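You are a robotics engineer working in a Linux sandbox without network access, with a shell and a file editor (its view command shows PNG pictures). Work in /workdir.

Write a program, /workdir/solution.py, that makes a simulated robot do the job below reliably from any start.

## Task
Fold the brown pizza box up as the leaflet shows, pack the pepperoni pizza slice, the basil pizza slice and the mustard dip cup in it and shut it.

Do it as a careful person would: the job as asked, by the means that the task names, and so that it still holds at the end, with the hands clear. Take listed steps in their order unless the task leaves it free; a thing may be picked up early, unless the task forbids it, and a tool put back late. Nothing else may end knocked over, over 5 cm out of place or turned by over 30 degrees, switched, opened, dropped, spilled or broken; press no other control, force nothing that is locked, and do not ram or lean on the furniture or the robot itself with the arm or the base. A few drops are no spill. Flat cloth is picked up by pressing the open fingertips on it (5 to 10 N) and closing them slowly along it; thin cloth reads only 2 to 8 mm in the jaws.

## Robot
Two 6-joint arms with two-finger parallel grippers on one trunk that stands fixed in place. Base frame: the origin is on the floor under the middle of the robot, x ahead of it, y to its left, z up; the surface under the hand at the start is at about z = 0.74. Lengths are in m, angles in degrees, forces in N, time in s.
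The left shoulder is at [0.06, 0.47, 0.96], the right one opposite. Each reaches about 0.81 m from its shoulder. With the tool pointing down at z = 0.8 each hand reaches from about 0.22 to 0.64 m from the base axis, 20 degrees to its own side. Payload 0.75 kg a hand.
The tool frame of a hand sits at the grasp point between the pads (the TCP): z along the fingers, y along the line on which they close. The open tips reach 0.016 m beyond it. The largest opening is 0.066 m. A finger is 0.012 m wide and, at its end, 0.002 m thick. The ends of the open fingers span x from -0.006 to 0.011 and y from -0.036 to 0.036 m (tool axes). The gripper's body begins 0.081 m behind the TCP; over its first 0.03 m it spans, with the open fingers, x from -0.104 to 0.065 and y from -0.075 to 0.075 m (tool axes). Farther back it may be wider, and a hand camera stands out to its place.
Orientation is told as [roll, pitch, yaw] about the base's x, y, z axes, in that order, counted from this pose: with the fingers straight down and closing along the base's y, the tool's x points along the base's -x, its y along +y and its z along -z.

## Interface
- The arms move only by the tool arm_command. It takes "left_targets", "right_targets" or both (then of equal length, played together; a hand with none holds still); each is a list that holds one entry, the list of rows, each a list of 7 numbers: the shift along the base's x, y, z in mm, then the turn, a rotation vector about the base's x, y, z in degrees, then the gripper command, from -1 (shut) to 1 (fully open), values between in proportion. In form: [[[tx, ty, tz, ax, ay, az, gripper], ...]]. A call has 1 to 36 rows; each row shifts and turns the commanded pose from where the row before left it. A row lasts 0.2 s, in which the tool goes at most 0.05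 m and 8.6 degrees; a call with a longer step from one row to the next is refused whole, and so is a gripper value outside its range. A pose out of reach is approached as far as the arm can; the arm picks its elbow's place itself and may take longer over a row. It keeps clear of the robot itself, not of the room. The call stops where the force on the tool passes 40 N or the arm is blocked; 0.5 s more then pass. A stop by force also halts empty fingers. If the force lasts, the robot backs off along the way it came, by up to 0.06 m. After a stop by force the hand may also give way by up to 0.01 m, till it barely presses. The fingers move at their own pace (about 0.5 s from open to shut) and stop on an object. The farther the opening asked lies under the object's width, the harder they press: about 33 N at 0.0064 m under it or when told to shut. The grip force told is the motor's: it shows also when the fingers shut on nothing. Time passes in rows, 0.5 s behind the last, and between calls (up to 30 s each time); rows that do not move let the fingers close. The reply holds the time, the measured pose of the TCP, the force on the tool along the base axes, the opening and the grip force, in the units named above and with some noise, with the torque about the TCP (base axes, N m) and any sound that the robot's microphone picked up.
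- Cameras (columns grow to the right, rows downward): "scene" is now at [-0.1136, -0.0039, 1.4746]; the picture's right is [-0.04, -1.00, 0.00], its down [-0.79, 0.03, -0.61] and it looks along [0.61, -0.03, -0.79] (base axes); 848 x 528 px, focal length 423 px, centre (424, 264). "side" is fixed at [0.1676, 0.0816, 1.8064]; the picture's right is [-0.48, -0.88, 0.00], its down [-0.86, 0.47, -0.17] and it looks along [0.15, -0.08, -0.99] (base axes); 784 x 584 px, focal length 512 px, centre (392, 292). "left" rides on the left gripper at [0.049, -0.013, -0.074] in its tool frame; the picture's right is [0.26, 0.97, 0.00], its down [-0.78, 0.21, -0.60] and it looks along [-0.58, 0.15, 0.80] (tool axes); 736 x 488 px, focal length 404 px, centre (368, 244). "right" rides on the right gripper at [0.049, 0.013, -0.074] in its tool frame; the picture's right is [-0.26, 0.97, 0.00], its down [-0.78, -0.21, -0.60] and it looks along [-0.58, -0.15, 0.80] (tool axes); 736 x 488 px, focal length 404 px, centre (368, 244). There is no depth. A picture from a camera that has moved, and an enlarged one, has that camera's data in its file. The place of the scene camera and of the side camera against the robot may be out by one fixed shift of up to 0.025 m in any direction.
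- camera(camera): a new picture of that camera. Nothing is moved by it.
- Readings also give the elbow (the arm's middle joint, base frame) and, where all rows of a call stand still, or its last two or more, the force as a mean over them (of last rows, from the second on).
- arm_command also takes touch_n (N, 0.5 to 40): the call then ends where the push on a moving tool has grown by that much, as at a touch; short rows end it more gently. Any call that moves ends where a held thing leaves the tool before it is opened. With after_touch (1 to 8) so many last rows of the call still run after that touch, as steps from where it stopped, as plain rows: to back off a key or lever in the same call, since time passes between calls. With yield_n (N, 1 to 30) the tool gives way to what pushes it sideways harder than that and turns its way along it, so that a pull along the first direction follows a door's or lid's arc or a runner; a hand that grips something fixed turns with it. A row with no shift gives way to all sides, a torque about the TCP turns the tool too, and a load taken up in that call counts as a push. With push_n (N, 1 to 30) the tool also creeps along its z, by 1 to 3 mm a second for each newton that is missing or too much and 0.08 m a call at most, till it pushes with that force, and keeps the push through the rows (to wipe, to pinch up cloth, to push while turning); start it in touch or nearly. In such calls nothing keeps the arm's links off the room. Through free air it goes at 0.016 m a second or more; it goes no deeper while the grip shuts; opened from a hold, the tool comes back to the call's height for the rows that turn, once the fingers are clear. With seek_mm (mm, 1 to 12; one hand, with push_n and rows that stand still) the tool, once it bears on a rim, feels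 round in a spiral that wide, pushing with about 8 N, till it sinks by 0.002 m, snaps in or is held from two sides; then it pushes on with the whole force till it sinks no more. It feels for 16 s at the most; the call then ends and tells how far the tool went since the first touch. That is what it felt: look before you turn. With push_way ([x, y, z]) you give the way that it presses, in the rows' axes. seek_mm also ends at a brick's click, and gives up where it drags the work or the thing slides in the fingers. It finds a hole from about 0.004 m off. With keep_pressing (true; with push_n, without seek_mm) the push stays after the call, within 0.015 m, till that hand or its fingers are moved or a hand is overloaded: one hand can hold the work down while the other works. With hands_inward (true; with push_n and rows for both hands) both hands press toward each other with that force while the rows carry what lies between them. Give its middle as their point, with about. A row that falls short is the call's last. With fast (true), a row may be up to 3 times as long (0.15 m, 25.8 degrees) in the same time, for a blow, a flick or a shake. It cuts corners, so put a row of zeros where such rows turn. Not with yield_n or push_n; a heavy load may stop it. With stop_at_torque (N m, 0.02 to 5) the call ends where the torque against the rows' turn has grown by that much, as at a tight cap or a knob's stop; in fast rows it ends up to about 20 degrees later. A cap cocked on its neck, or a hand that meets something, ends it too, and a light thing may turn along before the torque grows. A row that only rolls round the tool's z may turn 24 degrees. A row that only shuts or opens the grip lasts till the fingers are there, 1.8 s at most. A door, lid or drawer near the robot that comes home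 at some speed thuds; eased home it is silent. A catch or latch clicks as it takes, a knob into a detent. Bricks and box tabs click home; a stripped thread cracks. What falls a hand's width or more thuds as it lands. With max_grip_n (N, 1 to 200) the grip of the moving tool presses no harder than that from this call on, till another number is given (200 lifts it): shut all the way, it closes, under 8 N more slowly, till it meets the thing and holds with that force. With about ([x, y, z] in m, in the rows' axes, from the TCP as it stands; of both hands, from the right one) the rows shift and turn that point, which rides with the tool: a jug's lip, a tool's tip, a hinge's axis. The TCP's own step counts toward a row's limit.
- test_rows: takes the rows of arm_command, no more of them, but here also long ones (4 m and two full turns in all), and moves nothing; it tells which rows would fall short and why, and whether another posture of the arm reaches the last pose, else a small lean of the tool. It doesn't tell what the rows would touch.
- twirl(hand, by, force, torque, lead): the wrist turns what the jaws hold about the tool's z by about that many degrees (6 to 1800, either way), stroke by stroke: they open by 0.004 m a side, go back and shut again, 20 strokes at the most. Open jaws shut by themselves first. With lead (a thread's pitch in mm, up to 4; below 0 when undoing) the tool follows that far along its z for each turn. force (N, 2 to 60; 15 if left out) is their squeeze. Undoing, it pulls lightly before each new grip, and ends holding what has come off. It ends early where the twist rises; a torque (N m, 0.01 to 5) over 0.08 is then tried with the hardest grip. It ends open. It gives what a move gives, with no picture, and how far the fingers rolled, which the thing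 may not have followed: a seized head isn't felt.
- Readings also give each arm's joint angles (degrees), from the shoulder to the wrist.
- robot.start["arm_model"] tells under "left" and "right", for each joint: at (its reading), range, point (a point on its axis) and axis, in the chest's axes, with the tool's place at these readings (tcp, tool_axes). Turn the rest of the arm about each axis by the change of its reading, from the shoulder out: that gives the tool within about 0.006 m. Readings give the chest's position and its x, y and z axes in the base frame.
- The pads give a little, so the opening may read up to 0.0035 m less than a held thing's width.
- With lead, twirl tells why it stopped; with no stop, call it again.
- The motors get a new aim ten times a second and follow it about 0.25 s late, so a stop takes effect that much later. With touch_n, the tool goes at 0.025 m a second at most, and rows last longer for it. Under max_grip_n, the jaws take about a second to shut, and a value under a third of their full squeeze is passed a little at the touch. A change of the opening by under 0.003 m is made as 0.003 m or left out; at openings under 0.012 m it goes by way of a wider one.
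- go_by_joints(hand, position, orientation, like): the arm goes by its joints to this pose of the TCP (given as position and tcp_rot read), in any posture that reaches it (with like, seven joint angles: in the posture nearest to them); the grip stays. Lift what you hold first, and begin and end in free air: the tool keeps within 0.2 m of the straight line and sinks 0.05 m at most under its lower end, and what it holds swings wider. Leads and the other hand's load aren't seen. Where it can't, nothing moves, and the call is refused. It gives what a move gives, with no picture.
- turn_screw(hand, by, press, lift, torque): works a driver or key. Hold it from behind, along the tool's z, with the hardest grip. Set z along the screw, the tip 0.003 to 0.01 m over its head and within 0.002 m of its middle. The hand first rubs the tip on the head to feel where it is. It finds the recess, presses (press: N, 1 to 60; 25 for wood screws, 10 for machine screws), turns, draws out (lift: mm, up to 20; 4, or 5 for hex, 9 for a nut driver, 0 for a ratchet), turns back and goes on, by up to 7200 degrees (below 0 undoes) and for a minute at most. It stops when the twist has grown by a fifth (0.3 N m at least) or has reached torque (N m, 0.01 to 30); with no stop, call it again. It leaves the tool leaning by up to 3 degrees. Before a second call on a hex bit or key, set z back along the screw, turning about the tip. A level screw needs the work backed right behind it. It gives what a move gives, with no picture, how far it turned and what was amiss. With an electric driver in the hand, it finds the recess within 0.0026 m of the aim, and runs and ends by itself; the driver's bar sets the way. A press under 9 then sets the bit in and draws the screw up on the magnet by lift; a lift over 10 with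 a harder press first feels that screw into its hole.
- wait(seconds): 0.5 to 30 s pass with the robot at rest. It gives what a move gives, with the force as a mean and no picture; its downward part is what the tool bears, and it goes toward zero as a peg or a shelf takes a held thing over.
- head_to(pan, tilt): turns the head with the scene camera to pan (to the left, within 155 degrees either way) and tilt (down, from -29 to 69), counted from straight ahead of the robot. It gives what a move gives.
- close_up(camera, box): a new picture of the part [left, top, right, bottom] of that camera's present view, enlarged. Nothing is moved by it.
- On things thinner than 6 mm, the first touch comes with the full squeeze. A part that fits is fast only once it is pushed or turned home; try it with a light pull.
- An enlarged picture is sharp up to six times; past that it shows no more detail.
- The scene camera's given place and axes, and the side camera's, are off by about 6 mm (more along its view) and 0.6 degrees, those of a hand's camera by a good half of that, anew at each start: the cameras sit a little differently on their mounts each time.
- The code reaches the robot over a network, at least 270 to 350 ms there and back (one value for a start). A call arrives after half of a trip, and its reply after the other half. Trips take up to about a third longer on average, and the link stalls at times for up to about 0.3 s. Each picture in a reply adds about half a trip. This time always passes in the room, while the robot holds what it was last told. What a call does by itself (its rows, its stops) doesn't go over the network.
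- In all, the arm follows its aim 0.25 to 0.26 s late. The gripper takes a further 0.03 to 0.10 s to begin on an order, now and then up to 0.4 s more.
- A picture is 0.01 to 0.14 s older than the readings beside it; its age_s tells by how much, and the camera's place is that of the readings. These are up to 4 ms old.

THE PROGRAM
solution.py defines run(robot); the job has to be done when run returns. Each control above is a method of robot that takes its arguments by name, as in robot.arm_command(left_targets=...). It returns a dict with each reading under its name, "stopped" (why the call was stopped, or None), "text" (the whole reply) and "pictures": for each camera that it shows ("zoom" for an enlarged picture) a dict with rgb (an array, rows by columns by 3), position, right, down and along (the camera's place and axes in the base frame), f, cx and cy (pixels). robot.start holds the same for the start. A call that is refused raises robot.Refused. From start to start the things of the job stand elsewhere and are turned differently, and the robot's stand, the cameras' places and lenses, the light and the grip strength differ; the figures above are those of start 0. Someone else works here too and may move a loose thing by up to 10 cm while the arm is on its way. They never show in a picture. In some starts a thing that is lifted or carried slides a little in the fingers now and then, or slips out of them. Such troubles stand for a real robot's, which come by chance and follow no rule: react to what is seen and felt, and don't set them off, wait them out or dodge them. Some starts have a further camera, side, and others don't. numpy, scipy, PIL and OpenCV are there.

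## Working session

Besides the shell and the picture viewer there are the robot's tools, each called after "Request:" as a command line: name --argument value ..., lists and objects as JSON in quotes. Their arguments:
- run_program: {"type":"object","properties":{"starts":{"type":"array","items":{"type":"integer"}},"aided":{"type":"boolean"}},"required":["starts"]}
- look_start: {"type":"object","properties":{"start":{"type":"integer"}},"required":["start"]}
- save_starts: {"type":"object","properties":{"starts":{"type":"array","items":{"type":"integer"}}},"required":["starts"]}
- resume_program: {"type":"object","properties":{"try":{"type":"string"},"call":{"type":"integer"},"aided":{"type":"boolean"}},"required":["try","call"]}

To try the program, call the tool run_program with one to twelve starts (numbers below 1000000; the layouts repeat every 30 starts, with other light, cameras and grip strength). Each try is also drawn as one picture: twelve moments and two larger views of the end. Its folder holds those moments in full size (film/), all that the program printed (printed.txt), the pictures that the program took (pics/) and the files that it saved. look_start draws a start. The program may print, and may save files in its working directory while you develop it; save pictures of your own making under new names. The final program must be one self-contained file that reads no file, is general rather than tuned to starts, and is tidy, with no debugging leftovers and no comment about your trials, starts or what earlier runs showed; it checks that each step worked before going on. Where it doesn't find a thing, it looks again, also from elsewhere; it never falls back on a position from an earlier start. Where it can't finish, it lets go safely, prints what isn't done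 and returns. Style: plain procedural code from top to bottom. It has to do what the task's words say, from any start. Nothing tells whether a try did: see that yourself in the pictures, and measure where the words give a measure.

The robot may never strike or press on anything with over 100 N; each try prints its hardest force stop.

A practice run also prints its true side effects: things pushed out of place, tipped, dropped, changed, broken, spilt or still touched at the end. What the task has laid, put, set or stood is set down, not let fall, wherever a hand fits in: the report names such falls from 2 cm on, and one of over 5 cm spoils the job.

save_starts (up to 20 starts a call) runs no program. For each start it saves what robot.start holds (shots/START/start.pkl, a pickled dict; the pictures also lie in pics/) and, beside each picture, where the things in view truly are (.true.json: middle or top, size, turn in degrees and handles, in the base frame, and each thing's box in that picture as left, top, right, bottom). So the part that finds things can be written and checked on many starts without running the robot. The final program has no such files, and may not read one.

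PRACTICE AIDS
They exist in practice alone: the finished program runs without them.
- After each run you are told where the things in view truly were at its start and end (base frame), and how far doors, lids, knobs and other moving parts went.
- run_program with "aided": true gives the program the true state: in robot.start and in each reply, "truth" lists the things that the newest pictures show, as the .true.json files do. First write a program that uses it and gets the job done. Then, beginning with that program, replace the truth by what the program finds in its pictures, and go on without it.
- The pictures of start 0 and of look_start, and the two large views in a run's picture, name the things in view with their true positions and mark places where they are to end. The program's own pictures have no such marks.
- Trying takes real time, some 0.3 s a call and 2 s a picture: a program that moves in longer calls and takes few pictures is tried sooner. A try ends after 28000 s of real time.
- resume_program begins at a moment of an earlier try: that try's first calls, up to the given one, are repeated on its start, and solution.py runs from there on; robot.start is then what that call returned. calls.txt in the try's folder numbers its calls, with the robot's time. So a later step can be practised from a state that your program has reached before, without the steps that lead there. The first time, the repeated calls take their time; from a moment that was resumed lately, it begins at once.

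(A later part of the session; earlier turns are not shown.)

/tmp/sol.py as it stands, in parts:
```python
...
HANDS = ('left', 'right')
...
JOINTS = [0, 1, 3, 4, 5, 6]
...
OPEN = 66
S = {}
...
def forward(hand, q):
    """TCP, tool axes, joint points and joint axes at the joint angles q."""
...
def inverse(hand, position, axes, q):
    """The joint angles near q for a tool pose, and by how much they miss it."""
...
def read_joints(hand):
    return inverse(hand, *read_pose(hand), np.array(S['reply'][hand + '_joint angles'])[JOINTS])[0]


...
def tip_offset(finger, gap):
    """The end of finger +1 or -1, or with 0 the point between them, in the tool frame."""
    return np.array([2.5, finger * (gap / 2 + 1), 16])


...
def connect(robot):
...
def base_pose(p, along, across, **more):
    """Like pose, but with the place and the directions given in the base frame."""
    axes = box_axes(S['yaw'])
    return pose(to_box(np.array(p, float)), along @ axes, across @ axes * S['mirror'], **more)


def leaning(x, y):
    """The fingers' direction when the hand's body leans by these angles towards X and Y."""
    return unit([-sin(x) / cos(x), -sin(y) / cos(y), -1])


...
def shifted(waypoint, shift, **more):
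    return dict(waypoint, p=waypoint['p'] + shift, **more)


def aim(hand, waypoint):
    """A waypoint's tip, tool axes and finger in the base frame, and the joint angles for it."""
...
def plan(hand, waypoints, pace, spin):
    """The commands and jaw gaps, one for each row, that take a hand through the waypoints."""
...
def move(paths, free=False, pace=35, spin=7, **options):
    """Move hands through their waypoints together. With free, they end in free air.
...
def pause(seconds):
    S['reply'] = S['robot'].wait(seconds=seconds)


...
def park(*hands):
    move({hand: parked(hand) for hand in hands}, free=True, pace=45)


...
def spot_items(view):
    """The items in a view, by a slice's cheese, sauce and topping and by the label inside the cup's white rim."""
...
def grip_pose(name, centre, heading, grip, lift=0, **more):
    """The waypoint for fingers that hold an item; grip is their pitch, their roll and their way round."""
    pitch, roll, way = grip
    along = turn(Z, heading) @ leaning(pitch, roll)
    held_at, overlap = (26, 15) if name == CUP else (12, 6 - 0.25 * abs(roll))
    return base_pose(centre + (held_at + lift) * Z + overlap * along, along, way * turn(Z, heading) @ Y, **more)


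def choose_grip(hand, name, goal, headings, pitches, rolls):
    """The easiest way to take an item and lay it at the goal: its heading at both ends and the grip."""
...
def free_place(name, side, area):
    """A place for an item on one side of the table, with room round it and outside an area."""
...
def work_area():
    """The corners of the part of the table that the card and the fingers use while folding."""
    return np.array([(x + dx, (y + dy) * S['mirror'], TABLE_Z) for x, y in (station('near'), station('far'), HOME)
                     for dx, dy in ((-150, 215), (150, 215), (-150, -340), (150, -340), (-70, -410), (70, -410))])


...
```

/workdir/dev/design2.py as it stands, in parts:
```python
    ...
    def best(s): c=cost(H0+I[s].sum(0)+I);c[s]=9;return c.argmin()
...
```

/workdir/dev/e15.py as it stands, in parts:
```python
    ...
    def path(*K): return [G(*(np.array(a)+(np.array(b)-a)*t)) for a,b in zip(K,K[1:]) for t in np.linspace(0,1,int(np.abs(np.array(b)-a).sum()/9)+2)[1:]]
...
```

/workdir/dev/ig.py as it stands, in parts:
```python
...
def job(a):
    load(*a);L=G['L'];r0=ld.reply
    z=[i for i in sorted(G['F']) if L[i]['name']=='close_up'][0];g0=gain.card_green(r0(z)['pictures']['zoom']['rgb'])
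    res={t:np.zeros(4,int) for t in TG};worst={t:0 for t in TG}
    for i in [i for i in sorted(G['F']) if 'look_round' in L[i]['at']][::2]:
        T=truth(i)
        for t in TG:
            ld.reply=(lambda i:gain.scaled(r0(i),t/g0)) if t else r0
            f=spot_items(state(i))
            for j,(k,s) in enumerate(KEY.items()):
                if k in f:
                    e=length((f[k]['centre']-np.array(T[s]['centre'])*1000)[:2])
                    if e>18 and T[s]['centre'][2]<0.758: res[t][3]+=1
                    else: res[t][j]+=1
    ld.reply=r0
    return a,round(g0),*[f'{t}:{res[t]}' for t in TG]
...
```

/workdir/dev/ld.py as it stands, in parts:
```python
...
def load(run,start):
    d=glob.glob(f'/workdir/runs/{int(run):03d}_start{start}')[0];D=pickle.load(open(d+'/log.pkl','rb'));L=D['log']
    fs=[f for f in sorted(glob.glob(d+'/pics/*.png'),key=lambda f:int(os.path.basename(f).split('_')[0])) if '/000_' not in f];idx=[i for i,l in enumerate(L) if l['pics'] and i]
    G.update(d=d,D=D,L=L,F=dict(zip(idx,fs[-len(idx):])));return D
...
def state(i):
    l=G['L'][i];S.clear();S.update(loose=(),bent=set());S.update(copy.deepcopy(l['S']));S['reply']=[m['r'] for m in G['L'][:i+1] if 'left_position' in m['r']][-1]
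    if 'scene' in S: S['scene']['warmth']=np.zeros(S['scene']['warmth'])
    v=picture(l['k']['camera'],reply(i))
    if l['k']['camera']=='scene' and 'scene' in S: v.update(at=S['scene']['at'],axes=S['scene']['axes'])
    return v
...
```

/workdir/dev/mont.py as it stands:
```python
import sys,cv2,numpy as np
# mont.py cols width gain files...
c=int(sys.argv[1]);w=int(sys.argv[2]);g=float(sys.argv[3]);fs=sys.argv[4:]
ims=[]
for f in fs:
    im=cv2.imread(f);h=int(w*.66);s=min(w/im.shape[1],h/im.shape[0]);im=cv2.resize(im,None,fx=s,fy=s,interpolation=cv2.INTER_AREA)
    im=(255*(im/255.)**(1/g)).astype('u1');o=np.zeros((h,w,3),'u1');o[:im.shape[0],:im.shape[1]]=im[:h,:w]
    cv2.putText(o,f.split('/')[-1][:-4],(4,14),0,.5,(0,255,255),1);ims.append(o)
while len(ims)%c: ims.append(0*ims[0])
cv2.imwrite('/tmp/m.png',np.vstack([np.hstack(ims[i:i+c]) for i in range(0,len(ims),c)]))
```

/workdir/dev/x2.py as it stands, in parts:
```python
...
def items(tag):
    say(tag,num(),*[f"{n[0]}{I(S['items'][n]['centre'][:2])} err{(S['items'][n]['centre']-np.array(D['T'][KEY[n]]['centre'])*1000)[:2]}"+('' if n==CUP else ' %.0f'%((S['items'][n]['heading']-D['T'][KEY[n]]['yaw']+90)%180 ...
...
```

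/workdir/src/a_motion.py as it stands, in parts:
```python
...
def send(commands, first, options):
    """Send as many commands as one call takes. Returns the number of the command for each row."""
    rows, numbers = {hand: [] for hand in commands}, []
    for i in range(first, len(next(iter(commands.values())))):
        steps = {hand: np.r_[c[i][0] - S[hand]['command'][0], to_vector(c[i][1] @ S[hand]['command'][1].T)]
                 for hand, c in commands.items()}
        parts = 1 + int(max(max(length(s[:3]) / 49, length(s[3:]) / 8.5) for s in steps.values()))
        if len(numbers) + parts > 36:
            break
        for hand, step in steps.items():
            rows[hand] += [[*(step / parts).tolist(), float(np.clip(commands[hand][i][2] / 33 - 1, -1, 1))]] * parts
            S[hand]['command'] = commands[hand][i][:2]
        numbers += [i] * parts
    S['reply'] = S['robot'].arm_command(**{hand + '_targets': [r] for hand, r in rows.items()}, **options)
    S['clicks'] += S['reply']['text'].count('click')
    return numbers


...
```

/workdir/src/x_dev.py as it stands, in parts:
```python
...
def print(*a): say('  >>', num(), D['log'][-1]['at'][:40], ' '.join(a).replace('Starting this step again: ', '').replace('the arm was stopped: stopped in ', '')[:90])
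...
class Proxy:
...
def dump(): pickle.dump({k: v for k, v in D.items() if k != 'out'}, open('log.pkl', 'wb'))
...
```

```bash
cd /workdir; awk '{print $1,$2,$4,$5,$6,$7}' runs/105_start768/calls.txt | sed -n 40,125p | tr '\n' ';' | sed 's/arm_command/A/g;s/close_up/Z/g;s/camera/C/g;s/  */ /g'; echo; ls runs/105_start768/pics | grep -E "left.png" | tr '\n' ' '; grep -i -n "stop" runs/105_start768/calls.txt; ls runs/105_start768/film; ls runs/105_start663/pics | grep png | tail -12 | tr '\n' ' '
```

```text
40 62.9 Z ;41 67.0 A ;42 67.3 C ;43 69.5 A ;44 73.4 A ;45 74.8 A ;46 76.4 A ;47 77.6 A ;48 80.0 A ;49 81.7 A ;50 83.7 A ;51 84.0 Z ;52 89.5 A ;53 89.8 Z ;54 92.5 A ;55 96.6 A ;56 98.2 A ;57 103.9 A ;58 104.2 Z ;59 104.8 Z ;60 105.5 Z ;61 106.2 Z ;62 106.9 Z ;63 113.1 A ;64 113.5 C ;65 115.8 A ;66 121.8 A ;67 122.1 Z ;68 126.5 A ;69 126.8 C ;70 128.9 A ;71 133.1 A ;72 134.5 A ;73 136.5 A ;74 137.9 A ;75 140.7 A ;76 142.5 A ;77 145.6 A ;78 145.9 Z ;79 146.6 Z ;80 147.2 Z ;81 147.9 Z ;82 148.7 Z ;83 149.4 Z ;84 150.1 Z ;85 154.3 A ;86 154.6 C ;87 156.6 A ;88 160.9 A ;89 162.4 A ;90 166.4 A ;91 167.8 A ;92 170.2 A ;93 171.9 A ;94 175.1 A ;95 175.4 Z ;96 181.7 A ;97 182.0 C ;98 184.1 A ;99 188.3 A ;100 189.8 A ;101 193.4 A ;102 194.8 A ;103 197.2 A ;104 198.9 A ;105 202.9 A ;106 203.2 Z ;107 203.9 Z ;108 204.6 Z ;109 210.2 A ;110 210.5 Z ;111 213.2 A ;112 217.4 A ;113 219.2 A ;114 225.1 A ;115 225.4 Z ;116 230.9 A ;117 231.2 Z ;118 233.9 A ;119 234.2 Z ;120 240.0 A ;121 241.6 A ;122 243.3 A ;123 246.3 A ;124 248.8 A ;125 249.1 Z ;
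000_left.png 007_left.png 011_left.png 014_left.png 018_left.png 022_left.png 026_left.png 030_left.png 033_left.png 037_left.png 051_left.png 079_left.png 085_left.png 119_left.png 452_left.png 472_left.png 491_left.png 00_0s.png
01_38s.png
02_73s.png
03_122s.png
04_175s.png
05_254s.png
06_402s.png
07_561s.png
08_732s.png
09_858s.png
10_1018s.png
11_1133s.png
463_zoom.png 464_zoom.png 465_zoom.png 466_zoom.png 468_right.png 473_zoom.png 480_zoom.png 481_zoom.png 482_zoom.png 484_zoom.png 497_zoom.png 498_zoom.png 
```

View /workdir/runs/105_start663/film.png

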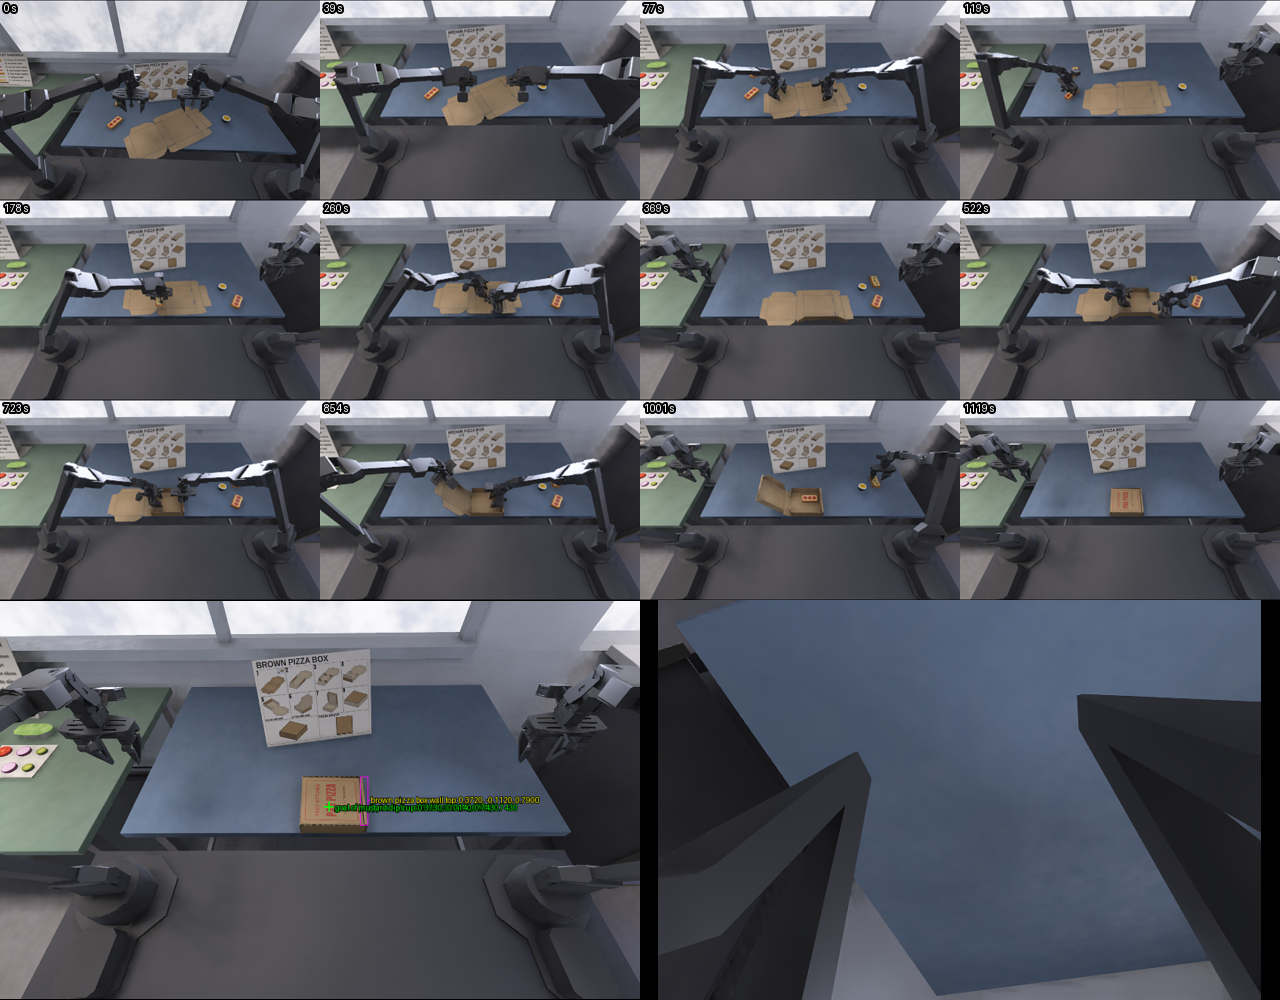

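```bash
cd /workdir && python dev/mont.py 3 430 1 runs/105_start663/pics/481_zoom.png runs/105_start768/pics/079_left.png runs/105_start768/pics/085_left.png; cat > /tmp/f.py <<'E'
TRIES=5
LAST=1
_send=send
def send(commands,first,options):
    q0={h:read_joints(h) for h in commands};c0={h:S[h]['command'] for h in commands}
    n=_send(commands,first,options)
    if S['reply']['stopped']:
        say('STOP',num(),S['reply']['text'][:900].replace('\n',' | '))
        for h,c in commands.items():
            q=q0[h];say(h,q,c0[h][0])
            for p,a,g in c[first:first+9] if h=='left' else ():
                q,m=inverse(h,p,a,q);say('   ',p,q,'%.1f'%m)
    return n
E
./mk /tmp/f.py
```

```text
(no output)
```

View /tmp/m.png

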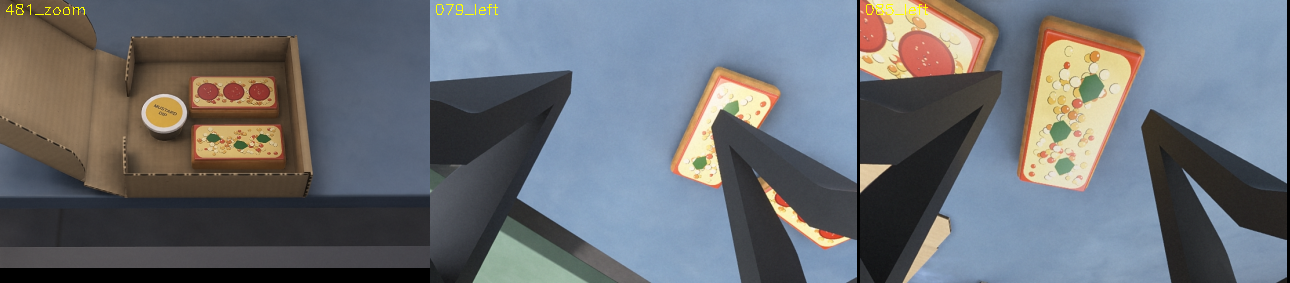

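Request:
run_program --starts '[768]' --aided true

```text
start 768: the program ran to its end; ended at 220 s after 112 calls; force stops 1, the hardest at 61 N; side effects: none; picture: runs/106_start768/film.png
truly, at the start (base frame, m): brown pizza box middle [0.429, 0.035, 0.741], turned 161.0 degrees; pepperoni pizza slice middle [0.512, 0.31, 0.75], turned 3.0 degrees; brown pizza box inside top [0.429, 0.033, 0.743], turned 161.0 degrees; basil pizza slice middle [0.681, 0.401, 0.75], turned -68.0 degrees; mustard dip cup middle [0.541, -0.357, 0.754], turned 24.0 degrees; brown pizza box back wall middle [0.389, -0.082, 0.741], turned to -0.0 degrees (shut 90.0, open 0.0); brown pizza box right back ear middle [0.278, -0.043, 0.741], turned to 0.0 degrees (shut 90.0, open 0.0); brown pizza box lid middle [0.351, -0.193, 0.741], turned to 0.0 degrees (shut 90.0, open 0.0); brown pizza box right lid wing middle [0.247, -0.161, 0.741], turned to 0.0 degrees (shut 90.0, open 0.0); brown pizza box right side middle [0.318, 0.073, 0.741], turned to 0.0 degrees (shut 90.0, open 0.0); brown pizza box left back ear middle [0.501, -0.12, 0.741], turned to 0.0 degrees (shut 90.0, open 0.0); brown pizza box left lid wing middle [0.452, -0.232, 0.741], turned to 0.0 degrees (shut 90.0, open 0.0); brown pizza box right front ear middle [0.358, 0.191, 0.741], turned to -0.0 degrees (shut 90.0, open 0.0); brown pizza box left side middle [0.541, -0.004, 0.741], turned to 0.0 degrees (shut 90.0, open 0.0); brown pizza box lid flap middle [0.314, -0.301, 0.741], turned to 0.0 degrees (shut 90.0, open 0.0); brown pizza box front wall middle [0.47, 0.151, 0.741], turned to -0.0 degrees (shut 90.0, open 0.0)
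truly, at the end (base frame, m): brown pizza box middle [0.434, 0.093, 0.742], turned 176.0 degrees; pepperoni pizza slice middle [0.504, 0.389, 0.75], turned 3.0 degrees; brown pizza box inside top [0.433, 0.092, 0.743], turned 176.0 degrees; basil pizza slice middle [0.567, 0.529, 0.75], turned -69.0 degrees; mustard dip cup middle [0.369, 0.395, 0.754], turned 26.0 degrees; brown pizza box inner wall middle [0.447, 0.27, 0.742], turned to -0.0 degrees (shut 90.0, open 0.0); brown pizza box lid flap middle [0.406, -0.26, 0.742], turned to 0.0 degrees (shut 90.0, open 0.0); brown pizza box wall top middle [0.445, 0.243, 0.742], turned to -0.0 degrees (shut 90.0, open 0.0); brown pizza box right front ear middle [0.326, 0.227, 0.742], turned to 0.0 degrees (shut 90.0, open 0.0); brown pizza box front wall middle [0.443, 0.216, 0.742], turned to 0.0 degrees (shut 90.0, open 0.0); brown pizza box left front ear middle [0.561, 0.209, 0.742], turned to 0.0 degrees (shut 90.0, open 0.0)
truly, parts that move: brown pizza box back wall turns from 90 (shut) to 0 (open) degrees: -0 at the start, -0 to -0 on the way, -0 at the end; brown pizza box right back ear turns from 90 (shut) to 0 (open) degrees: 0 at the start, 0 to 0 on the way, 0 at the end; brown pizza box lid turns from 90 (shut) to 0 (open) degrees: 0 at the start, 0 to 0 on the way, 0 at the end; brown pizza box right lid wing turns from 90 (shut) to 0 (open) degrees: 0 at the start, 0 to 0.1 on the way, 0.1 at the end; brown pizza box right side turns from 90 (shut) to 0 (open) degrees: 0 at the start, 0 to 0 on the way, 0 at the end; brown pizza box left back ear turns from 90 (shut) to 0 (open) degrees: 0 at the start, 0 to 0 on the way, 0 at the end; brown pizza box left lid wing turns from 90 (shut) to 0 (open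) degrees: 0 at the start, 0 to 0.1 on the way, 0.1 at the end; brown pizza box right front ear turns from 90 (shut) to 0 (open) degrees: -0 at the start, -0 to -0 on the way, 0 at the end
```

```bash
cd /workdir && ./o | cut -c1-1000
```

```text
== 106_start768
0 find the blank and ok #38 58s (431 41 -18) err(0 0) 0.0 | seen | true 
   TXT #65 pick_up:789 left hand out of reach, approached as far as the arm can: row 1 
   TXT #66 pick_up:790 left hand out of reach, approached as far as the arm can: row 3 
  >> #68 pause:313<holds_item:771<carry:798<pick_ the basil slice is not in the fingers.
STOP #70 clock: 129.5 | left_position: [0.633, 0.3857, 0.7543] | left_tcp_rot: [-1.3, -7.3, 99.8] | left_ft_force: [9.1, -2.2, -2.4] | left_torque: [0.03, 0.07, 0.0] | left_grip_width: 0.0359 | left_grip_force: 0.1 | left_joint angles: [10.9, 64.0, 0.0, 42.6, -7.5, 74.8, 112.6] | left_elbow: [0.3501, 0.4139, 1.0381] | right_position: [0.3278, -0.5073, 1.0068] | right_tcp_rot: [-2.3, 3.6, 1.6] | right_ft_force: [2.0, -0.2, 0.1] | right_torque: [-0.01, 0.06, 0.02] | right_grip_width: 0.0659 | right_grip_force: 0.1 | right_joint angles: [-5.9, -13.6, 0.0, 115.0, -2.7, 81.8, -7.1] | right_elbow: [0.0479, -0.4691, 1.2661] | left joints allow a turn about the tool's z of: [280.0, -60.0] | right joints allow a turn about the tool's z of: [180.0, -160.0] | chest position: [0.0001, -0.0001, 0.9599] | chest axes: [[1.0, 0.0, 0.0], [0.0, 1.0, 0.0], [0.0, 0.0, 1.0]] | head pan, tilt: [0.1, 54.9] | stops so far: 1, the hardest at 61 N | stopped in row 7 
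left [ 11.   64.6  21.1  -7.   81.6 121.2] [697.  371.1 894.7]
    [697.  371.2 895.2] [ 10.9  63.1  18.4  -6.8  83.  121.1] 0.0
    [697.  371.2 895.7] [ 10.9  63.3  18.1  -6.8  83.2 121.1] 0.0
    [694.5 371.7 918.1] [ 10.9  63.5  13.4  -6.8  87.2 120.8] 0.0
    [677.1 378.  933.2] [ 10.6  50.1  36.8  -6.8  76.9 115.1] 0.0
    [659.  384.5 937.1] [ 10.2  44.   47.1  -6.7  73.4 109. ] 0.0
    [640.8 391.1 941.1] [  9.9  39.1  55.1  -6.6  71.  102.7] 0.0
    [622.7 397.7 945.1] [ 9.4 34.9 61.7 -6.4 69.4 96.4] 0.0
    [604.6 404.3 949.1] [ 9.  30.9 67.5 -6.2 68.2 90. ] 0.0
    [586.5 410.9 953.2] [ 8.5 27.3 72.8 -6.1 67.4 83.5] 0.0
right [ -5.4 -12.7 113.5  -3.2  82.5  -7.3] [ 334.8 -507.9 1015.7]
  >> #70 let_go:1012<free_hands:1031<try_to:1023< While freeing the hands: row 7 (left hand): the force on the tool passed its limit at 61 N
1 make room for the  ok #112 218s (434 100 -3) err(-2 1) -0.5 | seen | true 
END #112 218.5
```

```bash
cd /workdir && cat > /tmp/v.py <<'E'
import sys;sys.path.insert(0,'dev');from ld import *
load(106,768);L=G['L']
for i in range(61,73):
    l=L[i];r=l['r']
    if 'left_position' in r and l['name']!='camera': print(i,l['at'][:28],r['clock'],np.array(r['left_position'])*1000,np.array(r['left_joint angles'])[JOINTS],'plan',l['tips']['left'][1].round(),r['left_ft_force'],round(r['left_grip_width']*1000),(r['stopped'] or '')[:40])
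    else: print(i,l['at'][:40],[(t['centre'],t['yaw']) for t in r.get('truth',[]) if 'basil' in t['name']])
E
python /tmp/v.py; grep -h "out of reach" runs/*/out.txt | cut -c1-90 | awk '{print $3}' | cut -d: -f1 | sort | uniq -c; sed -n 68,73p runs/106_start768/calls.txt; ls runs/106_start768/film
```

```text
61 scene_view:526<look_round:696<find_item: [([0.681, 0.401, 0.75], -68.0)]
62 scene_view:526<look_round:696<find_item: [([0.681, 0.401, 0.75], -68.0)]
63 pick_up:779<shift_item:844<t 114.7 [701.8 366.9 876.9] [ 11.5  64.1  20.3  -7.9  79.6 122.5] plan [ 11.  73.  17.  -7.  81. 122.] [-31.2, 6.2, 7.7] 66 
64 hand_view:571<pick_up:780<shift_item:844 [([0.681, 0.401, 0.75], -68.0)]
65 pick_up:789<shift_item:844<t 116.5 [702.7 366.5 879.3] [ 11.5  64.1  19.9  -7.9  79.6 122.5] plan [  8.  74.  16.  -7.  81. 120.] [-30.0, 6.0, 7.0] 66 
66 pick_up:790<shift_item:844<t 117.9 [695.3 371.8 823.7] [ 11.   66.5  25.1  -7.4  75.8 122.3] plan [  8.  75.  19.  -7.  77. 120.] [-14.3, 2.4, 4.4] 66 
67 carry:797<pick_up:792<shift_ 121.4 [694.4 371.  881.8] [ 11.   63.7  19.6  -6.9  82.7 121.3] plan [  8.  74.  14.  -7.  83. 120.] [-22.4, 4.3, 6.3] 20 
68 pause:313<holds_item:771<car 124.2 [692.5 372.1 864.5] [ 11.   64.7  20.7  -7.   81.8 121.2] plan [ 11.  64.  19.  -7.  83. 121.] [-12.4, 2.4, 5.0] 0 
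69 pause:313<holds_item:771<put 127.0 [692.3 372.2 864.1] [ 11.   64.7  20.9  -7.   81.7 121.3] plan [ 11.  64.  19.  -7.  83. 121.] [-15.0, 2.5, 4.6] 0 
70 let_go:1012<free_hands:1031< 129.5 [633.  385.7 754.3] [ 10.9  64.   42.6  -7.5  74.8 112.6] plan [ -3. -13. 115.  -3.  76.  -6.] [9.1, -2.2, -2.4] 36 stopped in row 7 (left hand): the force 
71 let_go:1012<free_hands:1031< 135.3 [ 352.6  495.2 1012.9] [ -3.9 -12.5 112.7  -1.6  78.4  -6.9] plan [ -3. -13. 115.  -3.  76.  -6.] [3.5, 0.1, 0.3] 64 
72 scene_view:526<look_round:696<find_item: [([0.671, 0.404, 0.75], -68.0)]
     17 hand
      4 pick_up
68 124.2 s wait
69 127.0 s wait
70 129.5 s arm_command
71 135.3 s arm_command
72 135.6 s close_up
73 141.3 s arm_command
00_0s.png
01_12s.png
02_32s.png
03_44s.png
04_60s.png
05_74s.png
06_98s.png
07_115s.png
08_141s.png
09_162s.png
10_197s.png
11_220s.png
```

```bash
cd /workdir && cat > /tmp/v.py <<'E'
import sys;sys.path.insert(0,'dev');from ld import *
import collections
M=collections.defaultdict(list)
for d in sorted(glob.glob('runs/*_start*')):
    run,start=os.path.basename(d).split('_start')
    if int(run)<80 or int(run)==106 or not os.path.exists(d+'/log.pkl'): continue
    L=pickle.load(open(d+'/log.pkl','rb'))['log']
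    for i,l in enumerate(L):
        if l['name']!='arm_command': continue
        for h in HANDS:
            q=np.array(l['r'][h+'_joint angles'])[JOINTS];p=l['tips'][h][1]
            M[l['at'].split(':')[0]].append((q[2],q[1],p[2],p[1],l['r'][h+'_ft_force'][0],int(run),int(start),i))
for k,v in M.items():
    v=np.array(v);j=v[:,0].argmin()
    if v[j,0]<62: print(f'{k:12}',len(v),'p1/p10 elbow',np.percentile(v[:,0],[1,10]).round(),'max q1',v[:,1].max(),'worst',v[j].round(1))
E
python /tmp/v.py; grep -l "out of reach" runs/*/out.txt | tr '\n' ' '
```

```text
press        1106 p1/p10 elbow [59. 73.] max q1 63.0 worst [ 44.3  60.6  45.8  60.2   1.1 104.   58.   55. ]
engage       900 p1/p10 elbow [57. 67.] max q1 59.5 worst [ 55.8  59.5  57.2  58.9  -2.5 104.   28.  124. ]
prise        436 p1/p10 elbow [58. 67.] max q1 59.5 worst [ 55.8  59.5  57.2  58.9  -2.3 104.   28.  122. ]
let_go       982 p1/p10 elbow [68. 94.] max q1 59.4 worst [ 56.1  59.4  57.2  58.9   0.7 104.   28.  149. ]
fold_back    168 p1/p10 elbow [56. 59.] max q1 41.3 worst [ 55.1  30.3  54.9  30.5  -3.   96.  163.  314. ]
pinch_and_bend 824 p1/p10 elbow [36. 70.] max q1 65.1 worst [ 32.7  65.1  35.3  63.9  -5.2  96.  163.  242. ]
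pick_up      554 p1/p10 elbow [38. 57.] max q1 70.4 worst [ 18.2  70.4   8.2  76.8  -4.  103.   18.   95. ]
carry        612 p1/p10 elbow [40. 58.] max q1 66.6 worst [30.  63.6 30.8 63.1 -4.  82.  64.  96. ]
set_down     352 p1/p10 elbow [54. 60.] max q1 68.1 worst [19.1 68.1 17.1 68.7  2.8 82.  64.  99. ]
calibrate    306 p1/p10 elbow [45. 74.] max q1 57.4 worst [ 38.1  57.4  38.5  57.2  -6.1  89.  163.   11. ]
fold_side    468 p1/p10 elbow [56. 66.] max q1 59.6 worst [ 55.7  59.6  57.2  58.9  -0.1 104.   28.  133. ]
pull_in      44 p1/p10 elbow [59. 75.] max q1 55.0 worst [ 58.7  51.2  59.   50.8   2.4 103.   29.   64. ]
runs/007_start0/out.txt runs/072_start48/out.txt runs/106_start768/out.txt 
```

```bash
cd /workdir && cat > /tmp/x.py <<'E'
def run(robot):
    robot=Proxy(robot);connect(robot);park(*HANDS);h='left'
    def rd(t): r=S['reply'];say(t,I(np.array(r[h+'_position'])*1000),'q',I(read_joints(h)[1:3]),'plan',I(S[h]['q'][1:3]),'F',I(r[h+'_ft_force']),r['stopped'],'OOR' if 'out of reach' in r['text'] else '','%.1f'%r['clock'])
    for e in (45,35,28,22,17,13):
        for x in range(560,720):
            w=base_pose([x,400,880],leaning(0,8),-X,gap=OPEN)
            if aim(h,w)[3][2]<e: break
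        try:
            move({h:shifted(w,-60*X)},pace=30);move({h:w},pace=10);rd('at %d x=%d'%(e,x))
            move({h:shifted(w,-90*X+20*Z)},pace=45);rd('   back');pause(1);rd('   later')
        except RuntimeError as t: say(t);rd('   err')
        park(h)
    dump()
E
./mk /tmp/x.py
```

```text
(no output)
```

Request:
run_program --starts '[768]' --aided true

```text
start 768: the program ran to its end; ended at 84 s after 31 calls; force stops 0; side effects: none; picture: runs/107_start768/film.png
truly, at the start (base frame, m): brown pizza box middle [0.429, 0.035, 0.741], turned 161.0 degrees; pepperoni pizza slice middle [0.512, 0.31, 0.75], turned 3.0 degrees; brown pizza box inside top [0.429, 0.033, 0.743], turned 161.0 degrees; basil pizza slice middle [0.681, 0.401, 0.75], turned -68.0 degrees; mustard dip cup middle [0.541, -0.357, 0.754], turned 24.0 degrees; brown pizza box back wall middle [0.389, -0.082, 0.741], turned to -0.0 degrees (shut 90.0, open 0.0); brown pizza box right back ear middle [0.278, -0.043, 0.741], turned to 0.0 degrees (shut 90.0, open 0.0); brown pizza box lid middle [0.351, -0.193, 0.741], turned to 0.0 degrees (shut 90.0, open 0.0); brown pizza box right lid wing middle [0.247, -0.161, 0.741], turned to 0.0 degrees (shut 90.0, open 0.0); brown pizza box right side middle [0.318, 0.073, 0.741], turned to 0.0 degrees (shut 90.0, open 0.0); brown pizza box left back ear middle [0.501, -0.12, 0.741], turned to 0.0 degrees (shut 90.0, open 0.0); brown pizza box left lid wing middle [0.452, -0.232, 0.741], turned to 0.0 degrees (shut 90.0, open 0.0); brown pizza box right front ear middle [0.358, 0.191, 0.741], turned to -0.0 degrees (shut 90.0, open 0.0); brown pizza box left side middle [0.541, -0.004, 0.741], turned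 to 0.0 degrees (shut 90.0, open 0.0); brown pizza box lid flap middle [0.314, -0.301, 0.741], turned to 0.0 degrees (shut 90.0, open 0.0); brown pizza box front wall middle [0.47, 0.151, 0.741], turned to -0.0 degrees (shut 90.0, open 0.0)
truly, at the end (base frame, m): brown pizza box middle [0.429, 0.035, 0.741], turned 161.0 degrees; pepperoni pizza slice middle [0.512, 0.31, 0.75], turned 3.0 degrees; brown pizza box inside top [0.429, 0.033, 0.743], turned 161.0 degrees; basil pizza slice middle [0.681, 0.401, 0.75], turned -68.0 degrees; mustard dip cup middle [0.541, -0.357, 0.754], turned 24.0 degrees; brown pizza box lid flap middle [0.314, -0.301, 0.741], turned to 0.0 degrees (shut 90.0, open 0.0); brown pizza box left lid wing middle [0.452, -0.232, 0.741], turned to 0.0 degrees (shut 90.0, open 0.0); brown pizza box right front ear middle [0.358, 0.191, 0.741], turned to -0.0 degrees (shut 90.0, open 0.0); brown pizza box lid middle [0.351, -0.193, 0.741], turned to 0.0 degrees (shut 90.0, open 0.0); brown pizza box inner wall middle [0.487, 0.203, 0.741], turned to 0.0 degrees (shut 90.0, open 0.0); brown pizza box wall top middle [0.478, 0.177, 0.741], turned to -0.0 degrees (shut 90.0, open 0.0); brown pizza box right lid wing middle [0.247, -0.161, 0.741], turned to 0.0 degrees (shut 90.0, open 0.0)
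truly, parts that move: brown pizza box back wall turns from 90 (shut) to 0 (open) degrees: -0 at the start, -0 to -0 on the way, -0 at the end; brown pizza box right back ear turns from 90 (shut) to 0 (open) degrees: 0 at the start, 0 to 0 on the way, 0 at the end; brown pizza box lid turns from 90 (shut) to 0 (open) degrees: 0 at the start, 0 to 0 on the way, 0 at the end; brown pizza box right lid wing turns from 90 (shut) to 0 (open) degrees: 0 at the start, 0 to 0 on the way, 0 at the end; brown pizza box right side turns from 90 (shut) to 0 (open) degrees: 0 at the start, 0 to 0 on the way, 0 at the end; brown pizza box left back ear turns from 90 (shut) to 0 (open) degrees: 0 at the start, 0 to 0 on the way, 0 at the end; brown pizza box left lid wing turns from 90 (shut) to 0 (open) degrees: 0 at the start, 0 to 0 on the way, 0 at the end; brown pizza box right front ear turns from 90 (shut) to 0 (open) degrees: -0 at the start, -0 to -0 on the way, -0 at the end
```

```bash
cd /workdir && ./o | cut -c1-200
```

```text
== 107_start768
at 45 x=623 (623 406 898) q (48 45) plan (49 45) F (-7 0 -0) None  9.0
   back (534 406 915) q (27 80) plan (27 80) F (6 -0 0) None  10.4
   later (532 406 915) q (27 81) plan (27 80) F (4 -1 -0) None  12.2
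at 35 x=637 (638 403 899) q (55 33) plan (54 34) F (-6 1 -0) None  22.3
   back (549 403 917) q (29 75) plan (29 76) F (5 -1 -1) None  23.7
   later (546 403 914) q (29 76) plan (29 76) F (6 -1 -0) None  25.5
at 28 x=644 (642 406 896) q (57 28) plan (58 27) F (-7 0 -1) None  35.7
   back (556 406 916) q (31 73) plan (31 73) F (5 -2 -0) None  37.1
   later (553 406 913) q (31 74) plan (31 73) F (6 -1 -0) None  38.9
at 22 x=648 (649 404 902) q (61 20) plan (62 20) F (0 0 0) None  49.1
   back (558 406 915) q (32 71) plan (32 72) F (7 -1 0) None  50.6
   later (557 406 916) q (32 72) plan (32 72) F (7 -0 -2) None  52.4
at 17 x=650 (651 404 901) q (63 17) plan (66 11) F (-3 0 1) None  62.9
   back (563 405 911) q (33 70) plan (32 71) F (5 -0 -0) None  64.5
   later (562 405 912) q (33 71) plan (32 71) F (5 -1 -0) None  66.3
at 13 x=650 (649 404 902) q (62 18) plan (66 11) F (-3 -0 -0) None  76.4
   back (559 405 914) q (33 71) plan (32 71) F (6 0 -0) None  78.0
   later (558 405 916) q (32 71) plan (32 71) F (6 -1 -0) None  79.8
```

View /workdir/runs/106_start768/film/07_115s.png

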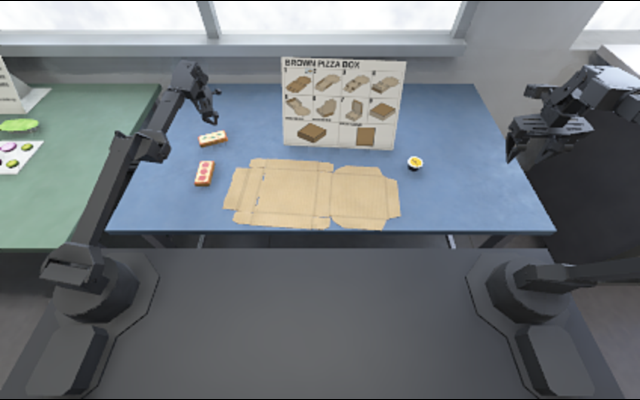

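```bash
cd /workdir && cat > /tmp/v.py <<'E'
import sys;sys.path.insert(0,'dev');from ld import *
load(106,768);L=G['L'];state(62);h='left';name='basil slice'
S['items'][name]=spot_items(state(62))[name];c=S['items'][name]['centre'];print(c,S['items'][name]['heading'],S[h]['errors'])
goal=free_place(name,1,work_area());s,e,g=choose_grip(h,name,goal,[],(0,15,30,45),(0,8,-8,15,-15));print(s,g)
for lift in (0,32,75): print(lift,aim(h,grip_pose(name,c,s,g,lift))[3])
over, near = (grip_pose(name, c, s, g, lift, gap=OPEN) for lift in (75, 32))
C=plan(h,[over, shifted(near, near['axes'][:, 0] * [28, 28, 0], pace=20), dict(rows=2)],35,7);q=read_joints(h)
for p,a,_ in C:
    q,m=inverse(h,p,a,q)
    if p[0]>600: print(p,q,round(m,1))
print({k:v for k,v in L[63]['r'].items() if k.startswith('left') or k=='stopped'})
E
python /tmp/v.py
```

```text
[674.01 412.57 740.  ] 113.78203201293945 [-2.05  0.05 -0.2   2.94  2.51  1.    0.7   3.13  0.77  0.75 -0.77 -1.99  0.11 -0.34 -0.01]
113.78203201293945 (0, 8, 1)
0 [  8.89  65.44  38.08  -7.23  67.25 120.82]
32 [  8.89  62.71  37.31  -7.14  70.73 120.54]
75 [  8.89  60.34  33.74  -7.04  76.66 120.1 ]
[612.86 418.32 883.4 ] [ 7.57 38.76 66.14 -6.74 66.36 95.49] 0.0
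[630.14 412.97 875.47] [  7.96  42.97  60.05  -6.92  67.77 101.83] 0.0
[647.39 407.64 867.57] [  8.31  47.59  53.04  -7.07  69.72 108.1 ] 0.0
[664.62 402.34 859.7 ] [  8.65  52.92  44.47  -7.21  72.51 114.27] 0.0
[681.7  397.12 851.87] [  8.97  59.73  32.8   -7.32  76.9  120.29] 0.0
[685.44 388.25 837.81] [  9.74  62.77  29.49  -7.41  77.2  121.06] 0.0
[689.14 379.42 823.76] [ 10.51  66.46  24.83  -7.49  78.2  121.76] 0.0
[692.66 370.71 809.72] [ 11.26  72.2   16.    -7.55  81.31 122.28] 0.0
[692.66 370.71 809.72] [ 11.26  72.2   16.    -7.55  81.31 122.28] 0.0
[692.66 370.71 809.72] [ 11.26  72.2   16.    -7.55  81.31 122.28] 0.0
{'stopped': None, 'left_position': [0.7018, 0.3669, 0.8769], 'left_tcp_rot': [-17.8, 1.9, 110.4], 'left_ft_force': [-31.2, 6.2, 7.7], 'left_mean force': [-27.93, 5.86, 7.47], 'left_torque': [-0.03, -0.06, -0.05], 'left_grip_width': 0.0657, 'left_grip_force': 0.2, 'left_joint angles': [11.5, 64.1, 0.0, 20.3, -7.9, 79.6, 122.5], 'left_elbow': [0.35, 0.411, 1.038], "left joints allow a turn about the tool's z of": [0.0, 0.0]}
```

```bash
cd /workdir && cat > /tmp/v.py <<'E'
import sys;sys.path.insert(0,'dev');from ld import *
for d in sorted(glob.glob('runs/*_start*')):
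    run,start=os.path.basename(d).split('_start')
    if int(run)<60 or int(run) in (106,107) or not os.path.exists(d+'/log.pkl'): continue
    L=pickle.load(open(d+'/log.pkl','rb'))['log'];best={}
    for i,l in enumerate(L):
        if l['name']!='arm_command': continue
        for h in HANDS:
            q=np.array(l['r'][h+'_joint angles'])[JOINTS];p=l['tips'][h][1]
            if max(q[1],p[1])>63.5 and q[1]>55 and q[1]>best.get((h,q[0]//15),[0])[0]: best[h,q[0]//15]=(q[1],f"{run}/{start}#{i} {h[0]} {l['at'][:7]} q0={q[0]:.0f} q1={q[1]:.1f}/{p[1]:.1f} q2={q[2]:.0f} F={np.round(l['r'][h+'_ft_force'])}")
    for b in best.values(): print(b[1])
E
python /tmp/v.py | sort -t= -k2 -n | head -24
```

```text
069/7#71 l pick_up q0=0 q1=69.6/70.2 q2=24 F=[-7. -0.  0.]
063/18#86 l pick_up q0=3 q1=67.5/66.7 q2=36 F=[-8. -1.  1.]
063/7#74 l pick_up q0=3 q1=64.9/64.6 q2=40 F=[-1.  0.  2.]
068/7#74 l pick_up q0=3 q1=65.5/64.8 q2=39 F=[-7. -0.  0.]
072/48#75 l pick_up q0=3 q1=68.0/69.5 q2=32 F=[-10.   0.   5.]
069/9#79 l pick_up q0=7 q1=64.9/64.5 q2=39 F=[-2.  0.  1.]
069/10#67 l pick_up q0=12 q1=65.9/65.4 q2=37 F=[-1. -1.  0.]
068/4#243 r pinch_a q0=45 q1=68.7/65.8 q2=25 F=[-6. -6.  0.]
063/1#198 r pinch_a q0=46 q1=65.3/64.5 q2=32 F=[-5. -6. -3.]
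063/13#204 r pinch_a q0=46 q1=65.2/64.4 q2=32 F=[-4. -3. -2.]
072/43#229 r pinch_a q0=46 q1=63.9/63.5 q2=34 F=[-6. -8.  2.]
074/64#235 r pinch_a q0=46 q1=64.3/63.3 q2=34 F=[-7. -8.  0.]
094/163#46 r pinch_a q0=46 q1=63.3/63.8 q2=36 F=[-5. -6. -1.]
096/163#242 r pinch_a q0=46 q1=65.1/63.9 q2=33 F=[-5. -5. -4.]
096/244#236 r pinch_a q0=46 q1=64.5/63.7 q2=34 F=[-6. -6. -2.]
063/18#253 r pinch_a q0=47 q1=71.9/68.6 q2=22 F=[ -5.  -7. -10.]
063/3#253 l pinch_a q0=47 q1=65.6/65.2 q2=32 F=[-4.  4. -5.]
063/6#240 l pinch_a q0=47 q1=65.5/64.3 q2=32 F=[ 2. -2. -3.]
068/0#211 r pinch_a q0=47 q1=65.8/64.8 q2=31 F=[-6. -5.  1.]
068/2#211 r pinch_a q0=47 q1=66.8/65.9 q2=29 F=[-6. -7.  1.]
068/8#227 r pinch_a q0=47 q1=67.4/65.8 q2=28 F=[-5. -6.  0.]
069/12#264 r pinch_a q0=47 q1=63.8/62.7 q2=36 F=[-1. -2. -0.]
069/14#233 r pinch_a q0=47 q1=64.3/63.2 q2=35 F=[-6. -6.  0.]
070/16#222 r pinch_a q0=47 q1=63.6/63.3 q2=35 F=[-6. -6.  0.]
```

```bash
cd /workdir && cat > /tmp/x.py <<'E'
def run(robot):
    robot=Proxy(robot);connect(robot);park(*HANDS);h='left'
    def rd(t): r=S['reply'];say(t,I(np.array(r[h+'_position'])*1000),'q',I(read_joints(h)[1:3]),'plan',I(S[h]['q'][1:3]),'F',I(r[h+'_ft_force']),r['stopped'],'OOR' if 'out of reach' in r['text'] else '')
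    def W(q1,q2):
        p,a=forward(h,np.array([11,q1,q2,-7,170-q1-q2,121.]));return base_pose(p+a@tip_offset(0,66),a[:,2],a[:,1],gap=OPEN)
    for seq,pace in ((((55,45),(62,32),(65,27),(68,22),(70,19),(72,16),(68,22),(55,45)),6),(((55,45),(72,16),(55,45)),20)):
        for q1,q2 in seq:
            try: move({h:W(q1,q2)},pace=pace if q1!=55 else 25);rd('%d %d'%(q1,q2))
            except RuntimeError as t: say(t);rd('   err')
    park(h);dump()
E
./mk /tmp/x.py
```

```text
(no output)
```

Request:
run_program --starts '[768]' --aided true

```text
start 768: the program crashed; ended at 3 s after 1 calls; force stops 0; side effects: none; picture: runs/108_start768/film.png
truly, at the start (base frame, m): brown pizza box middle [0.429, 0.035, 0.741], turned 161.0 degrees; pepperoni pizza slice middle [0.512, 0.31, 0.75], turned 3.0 degrees; brown pizza box inside top [0.429, 0.033, 0.743], turned 161.0 degrees; basil pizza slice middle [0.681, 0.401, 0.75], turned -68.0 degrees; mustard dip cup middle [0.541, -0.357, 0.754], turned 24.0 degrees; brown pizza box back wall middle [0.389, -0.082, 0.741], turned to -0.0 degrees (shut 90.0, open 0.0); brown pizza box right back ear middle [0.278, -0.043, 0.741], turned to 0.0 degrees (shut 90.0, open 0.0); brown pizza box lid middle [0.351, -0.193, 0.741], turned to 0.0 degrees (shut 90.0, open 0.0); brown pizza box right lid wing middle [0.247, -0.161, 0.741], turned to 0.0 degrees (shut 90.0, open 0.0); brown pizza box right side middle [0.318, 0.073, 0.741], turned to 0.0 degrees (shut 90.0, open 0.0); brown pizza box left back ear middle [0.501, -0.12, 0.741], turned to 0.0 degrees (shut 90.0, open 0.0); brown pizza box left lid wing middle [0.452, -0.232, 0.741], turned to 0.0 degrees (shut 90.0, open 0.0);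 brown pizza box right front ear middle [0.358, 0.191, 0.741], turned to -0.0 degrees (shut 90.0, open 0.0); brown pizza box left side middle [0.541, -0.004, 0.741], turned to 0.0 degrees (shut 90.0, open 0.0); brown pizza box lid flap middle [0.314, -0.301, 0.741], turned to 0.0 degrees (shut 90.0, open 0.0); brown pizza box front wall middle [0.47, 0.151, 0.741], turned to -0.0 degrees (shut 90.0, open 0.0)
truly, at the end (base frame, m): brown pizza box middle [0.429, 0.035, 0.741], turned 161.0 degrees; pepperoni pizza slice middle [0.512, 0.31, 0.75], turned 3.0 degrees; brown pizza box inside top [0.429, 0.033, 0.743], turned 161.0 degrees; basil pizza slice middle [0.681, 0.401, 0.75], turned -68.0 degrees; mustard dip cup middle [0.541, -0.357, 0.754], turned 24.0 degrees; brown pizza box lid flap middle [0.314, -0.301, 0.741], turned to 0.0 degrees (shut 90.0, open 0.0); brown pizza box left lid wing middle [0.452, -0.232, 0.741], turned to 0.0 degrees (shut 90.0, open 0.0); brown pizza box right front ear middle [0.358, 0.191, 0.741], turned to -0.0 degrees (shut 90.0, open 0.0); brown pizza box lid middle [0.351, -0.193, 0.741], turned to 0.0 degrees (shut 90.0, open 0.0); brown pizza box inner wall middle [0.487, 0.203, 0.741], turned to 0.0 degrees (shut 90.0, open 0.0); brown pizza box wall top middle [0.478, 0.177, 0.741], turned to -0.0 degrees (shut 90.0, open 0.0); brown pizza box right lid wing middle [0.247, -0.161, 0.741], turned to 0.0 degrees (shut 90.0, open 0.0)
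truly, parts that move: brown pizza box back wall turns from 90 (shut) to 0 (open) degrees: -0 at the start, -0 to -0 on the way, -0 at the end; brown pizza box right back ear turns from 90 (shut) to 0 (open) degrees: 0 at the start, 0 to 0 on the way, 0 at the end; brown pizza box lid turns from 90 (shut) to 0 (open) degrees: 0 at the start, 0 to 0 on the way, 0 at the end; brown pizza box right lid wing turns from 90 (shut) to 0 (open) degrees: 0 at the start, 0 to 0 on the way, 0 at the end; brown pizza box right side turns from 90 (shut) to 0 (open) degrees: 0 at the start, 0 to 0 on the way, 0 at the end; brown pizza box left back ear turns from 90 (shut) to 0 (open) degrees: 0 at the start, 0 to 0 on the way, 0 at the end; brown pizza box left lid wing turns from 90 (shut) to 0 (open) degrees: 0 at the start, 0 to 0 on the way, 0 at the end; brown pizza box right front ear turns from 90 (shut) to 0 (open) degrees: -0 at the start, -0 to -0 on the way, -0 at the end
Traceback (most recent call last):
  File "solution.py", line 1622, in run
    try: move({h:W(q1,q2)},pace=pace if q1!=55 else 25);rd('%d %d'%(q1,q2))
                 ~^^^^^^^
  File "solution.py", line 1619, in W
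    p,a=forward(h,np.array([11,q1,q2,-7,170-q1-q2,121.]));return base_pose(p+a@tip_offset(0,66),a[:,2],a[:,1],gap=OPEN)
    ^^^
ValueError: too many values to unpack (expected 2)
```

```bash
cd /workdir && ./o | cut -c1-200
```

```text
== 108_start768
```

```bash
cd /workdir && sed -i 's/121.\]));return/121.]))[:2];return/' /tmp/x.py && ./mk /tmp/x.py && cat > /tmp/v.py <<'E'
import sys;sys.path.insert(0,'dev');from ld import *
load(106,768);state(62)
for q1,q2 in ((55,45),(62,32),(68,22),(72,16)): print(forward('left',np.array([11,q1,q2,-7,170-q1-q2,121.]))[0])
E
python /tmp/v.py
```

```text
[663.36 376.19 835.9 ]
[679.81 373.75 832.1 ]
[687.97 372.52 821.95]
[690.96 372.08 811.33]
```

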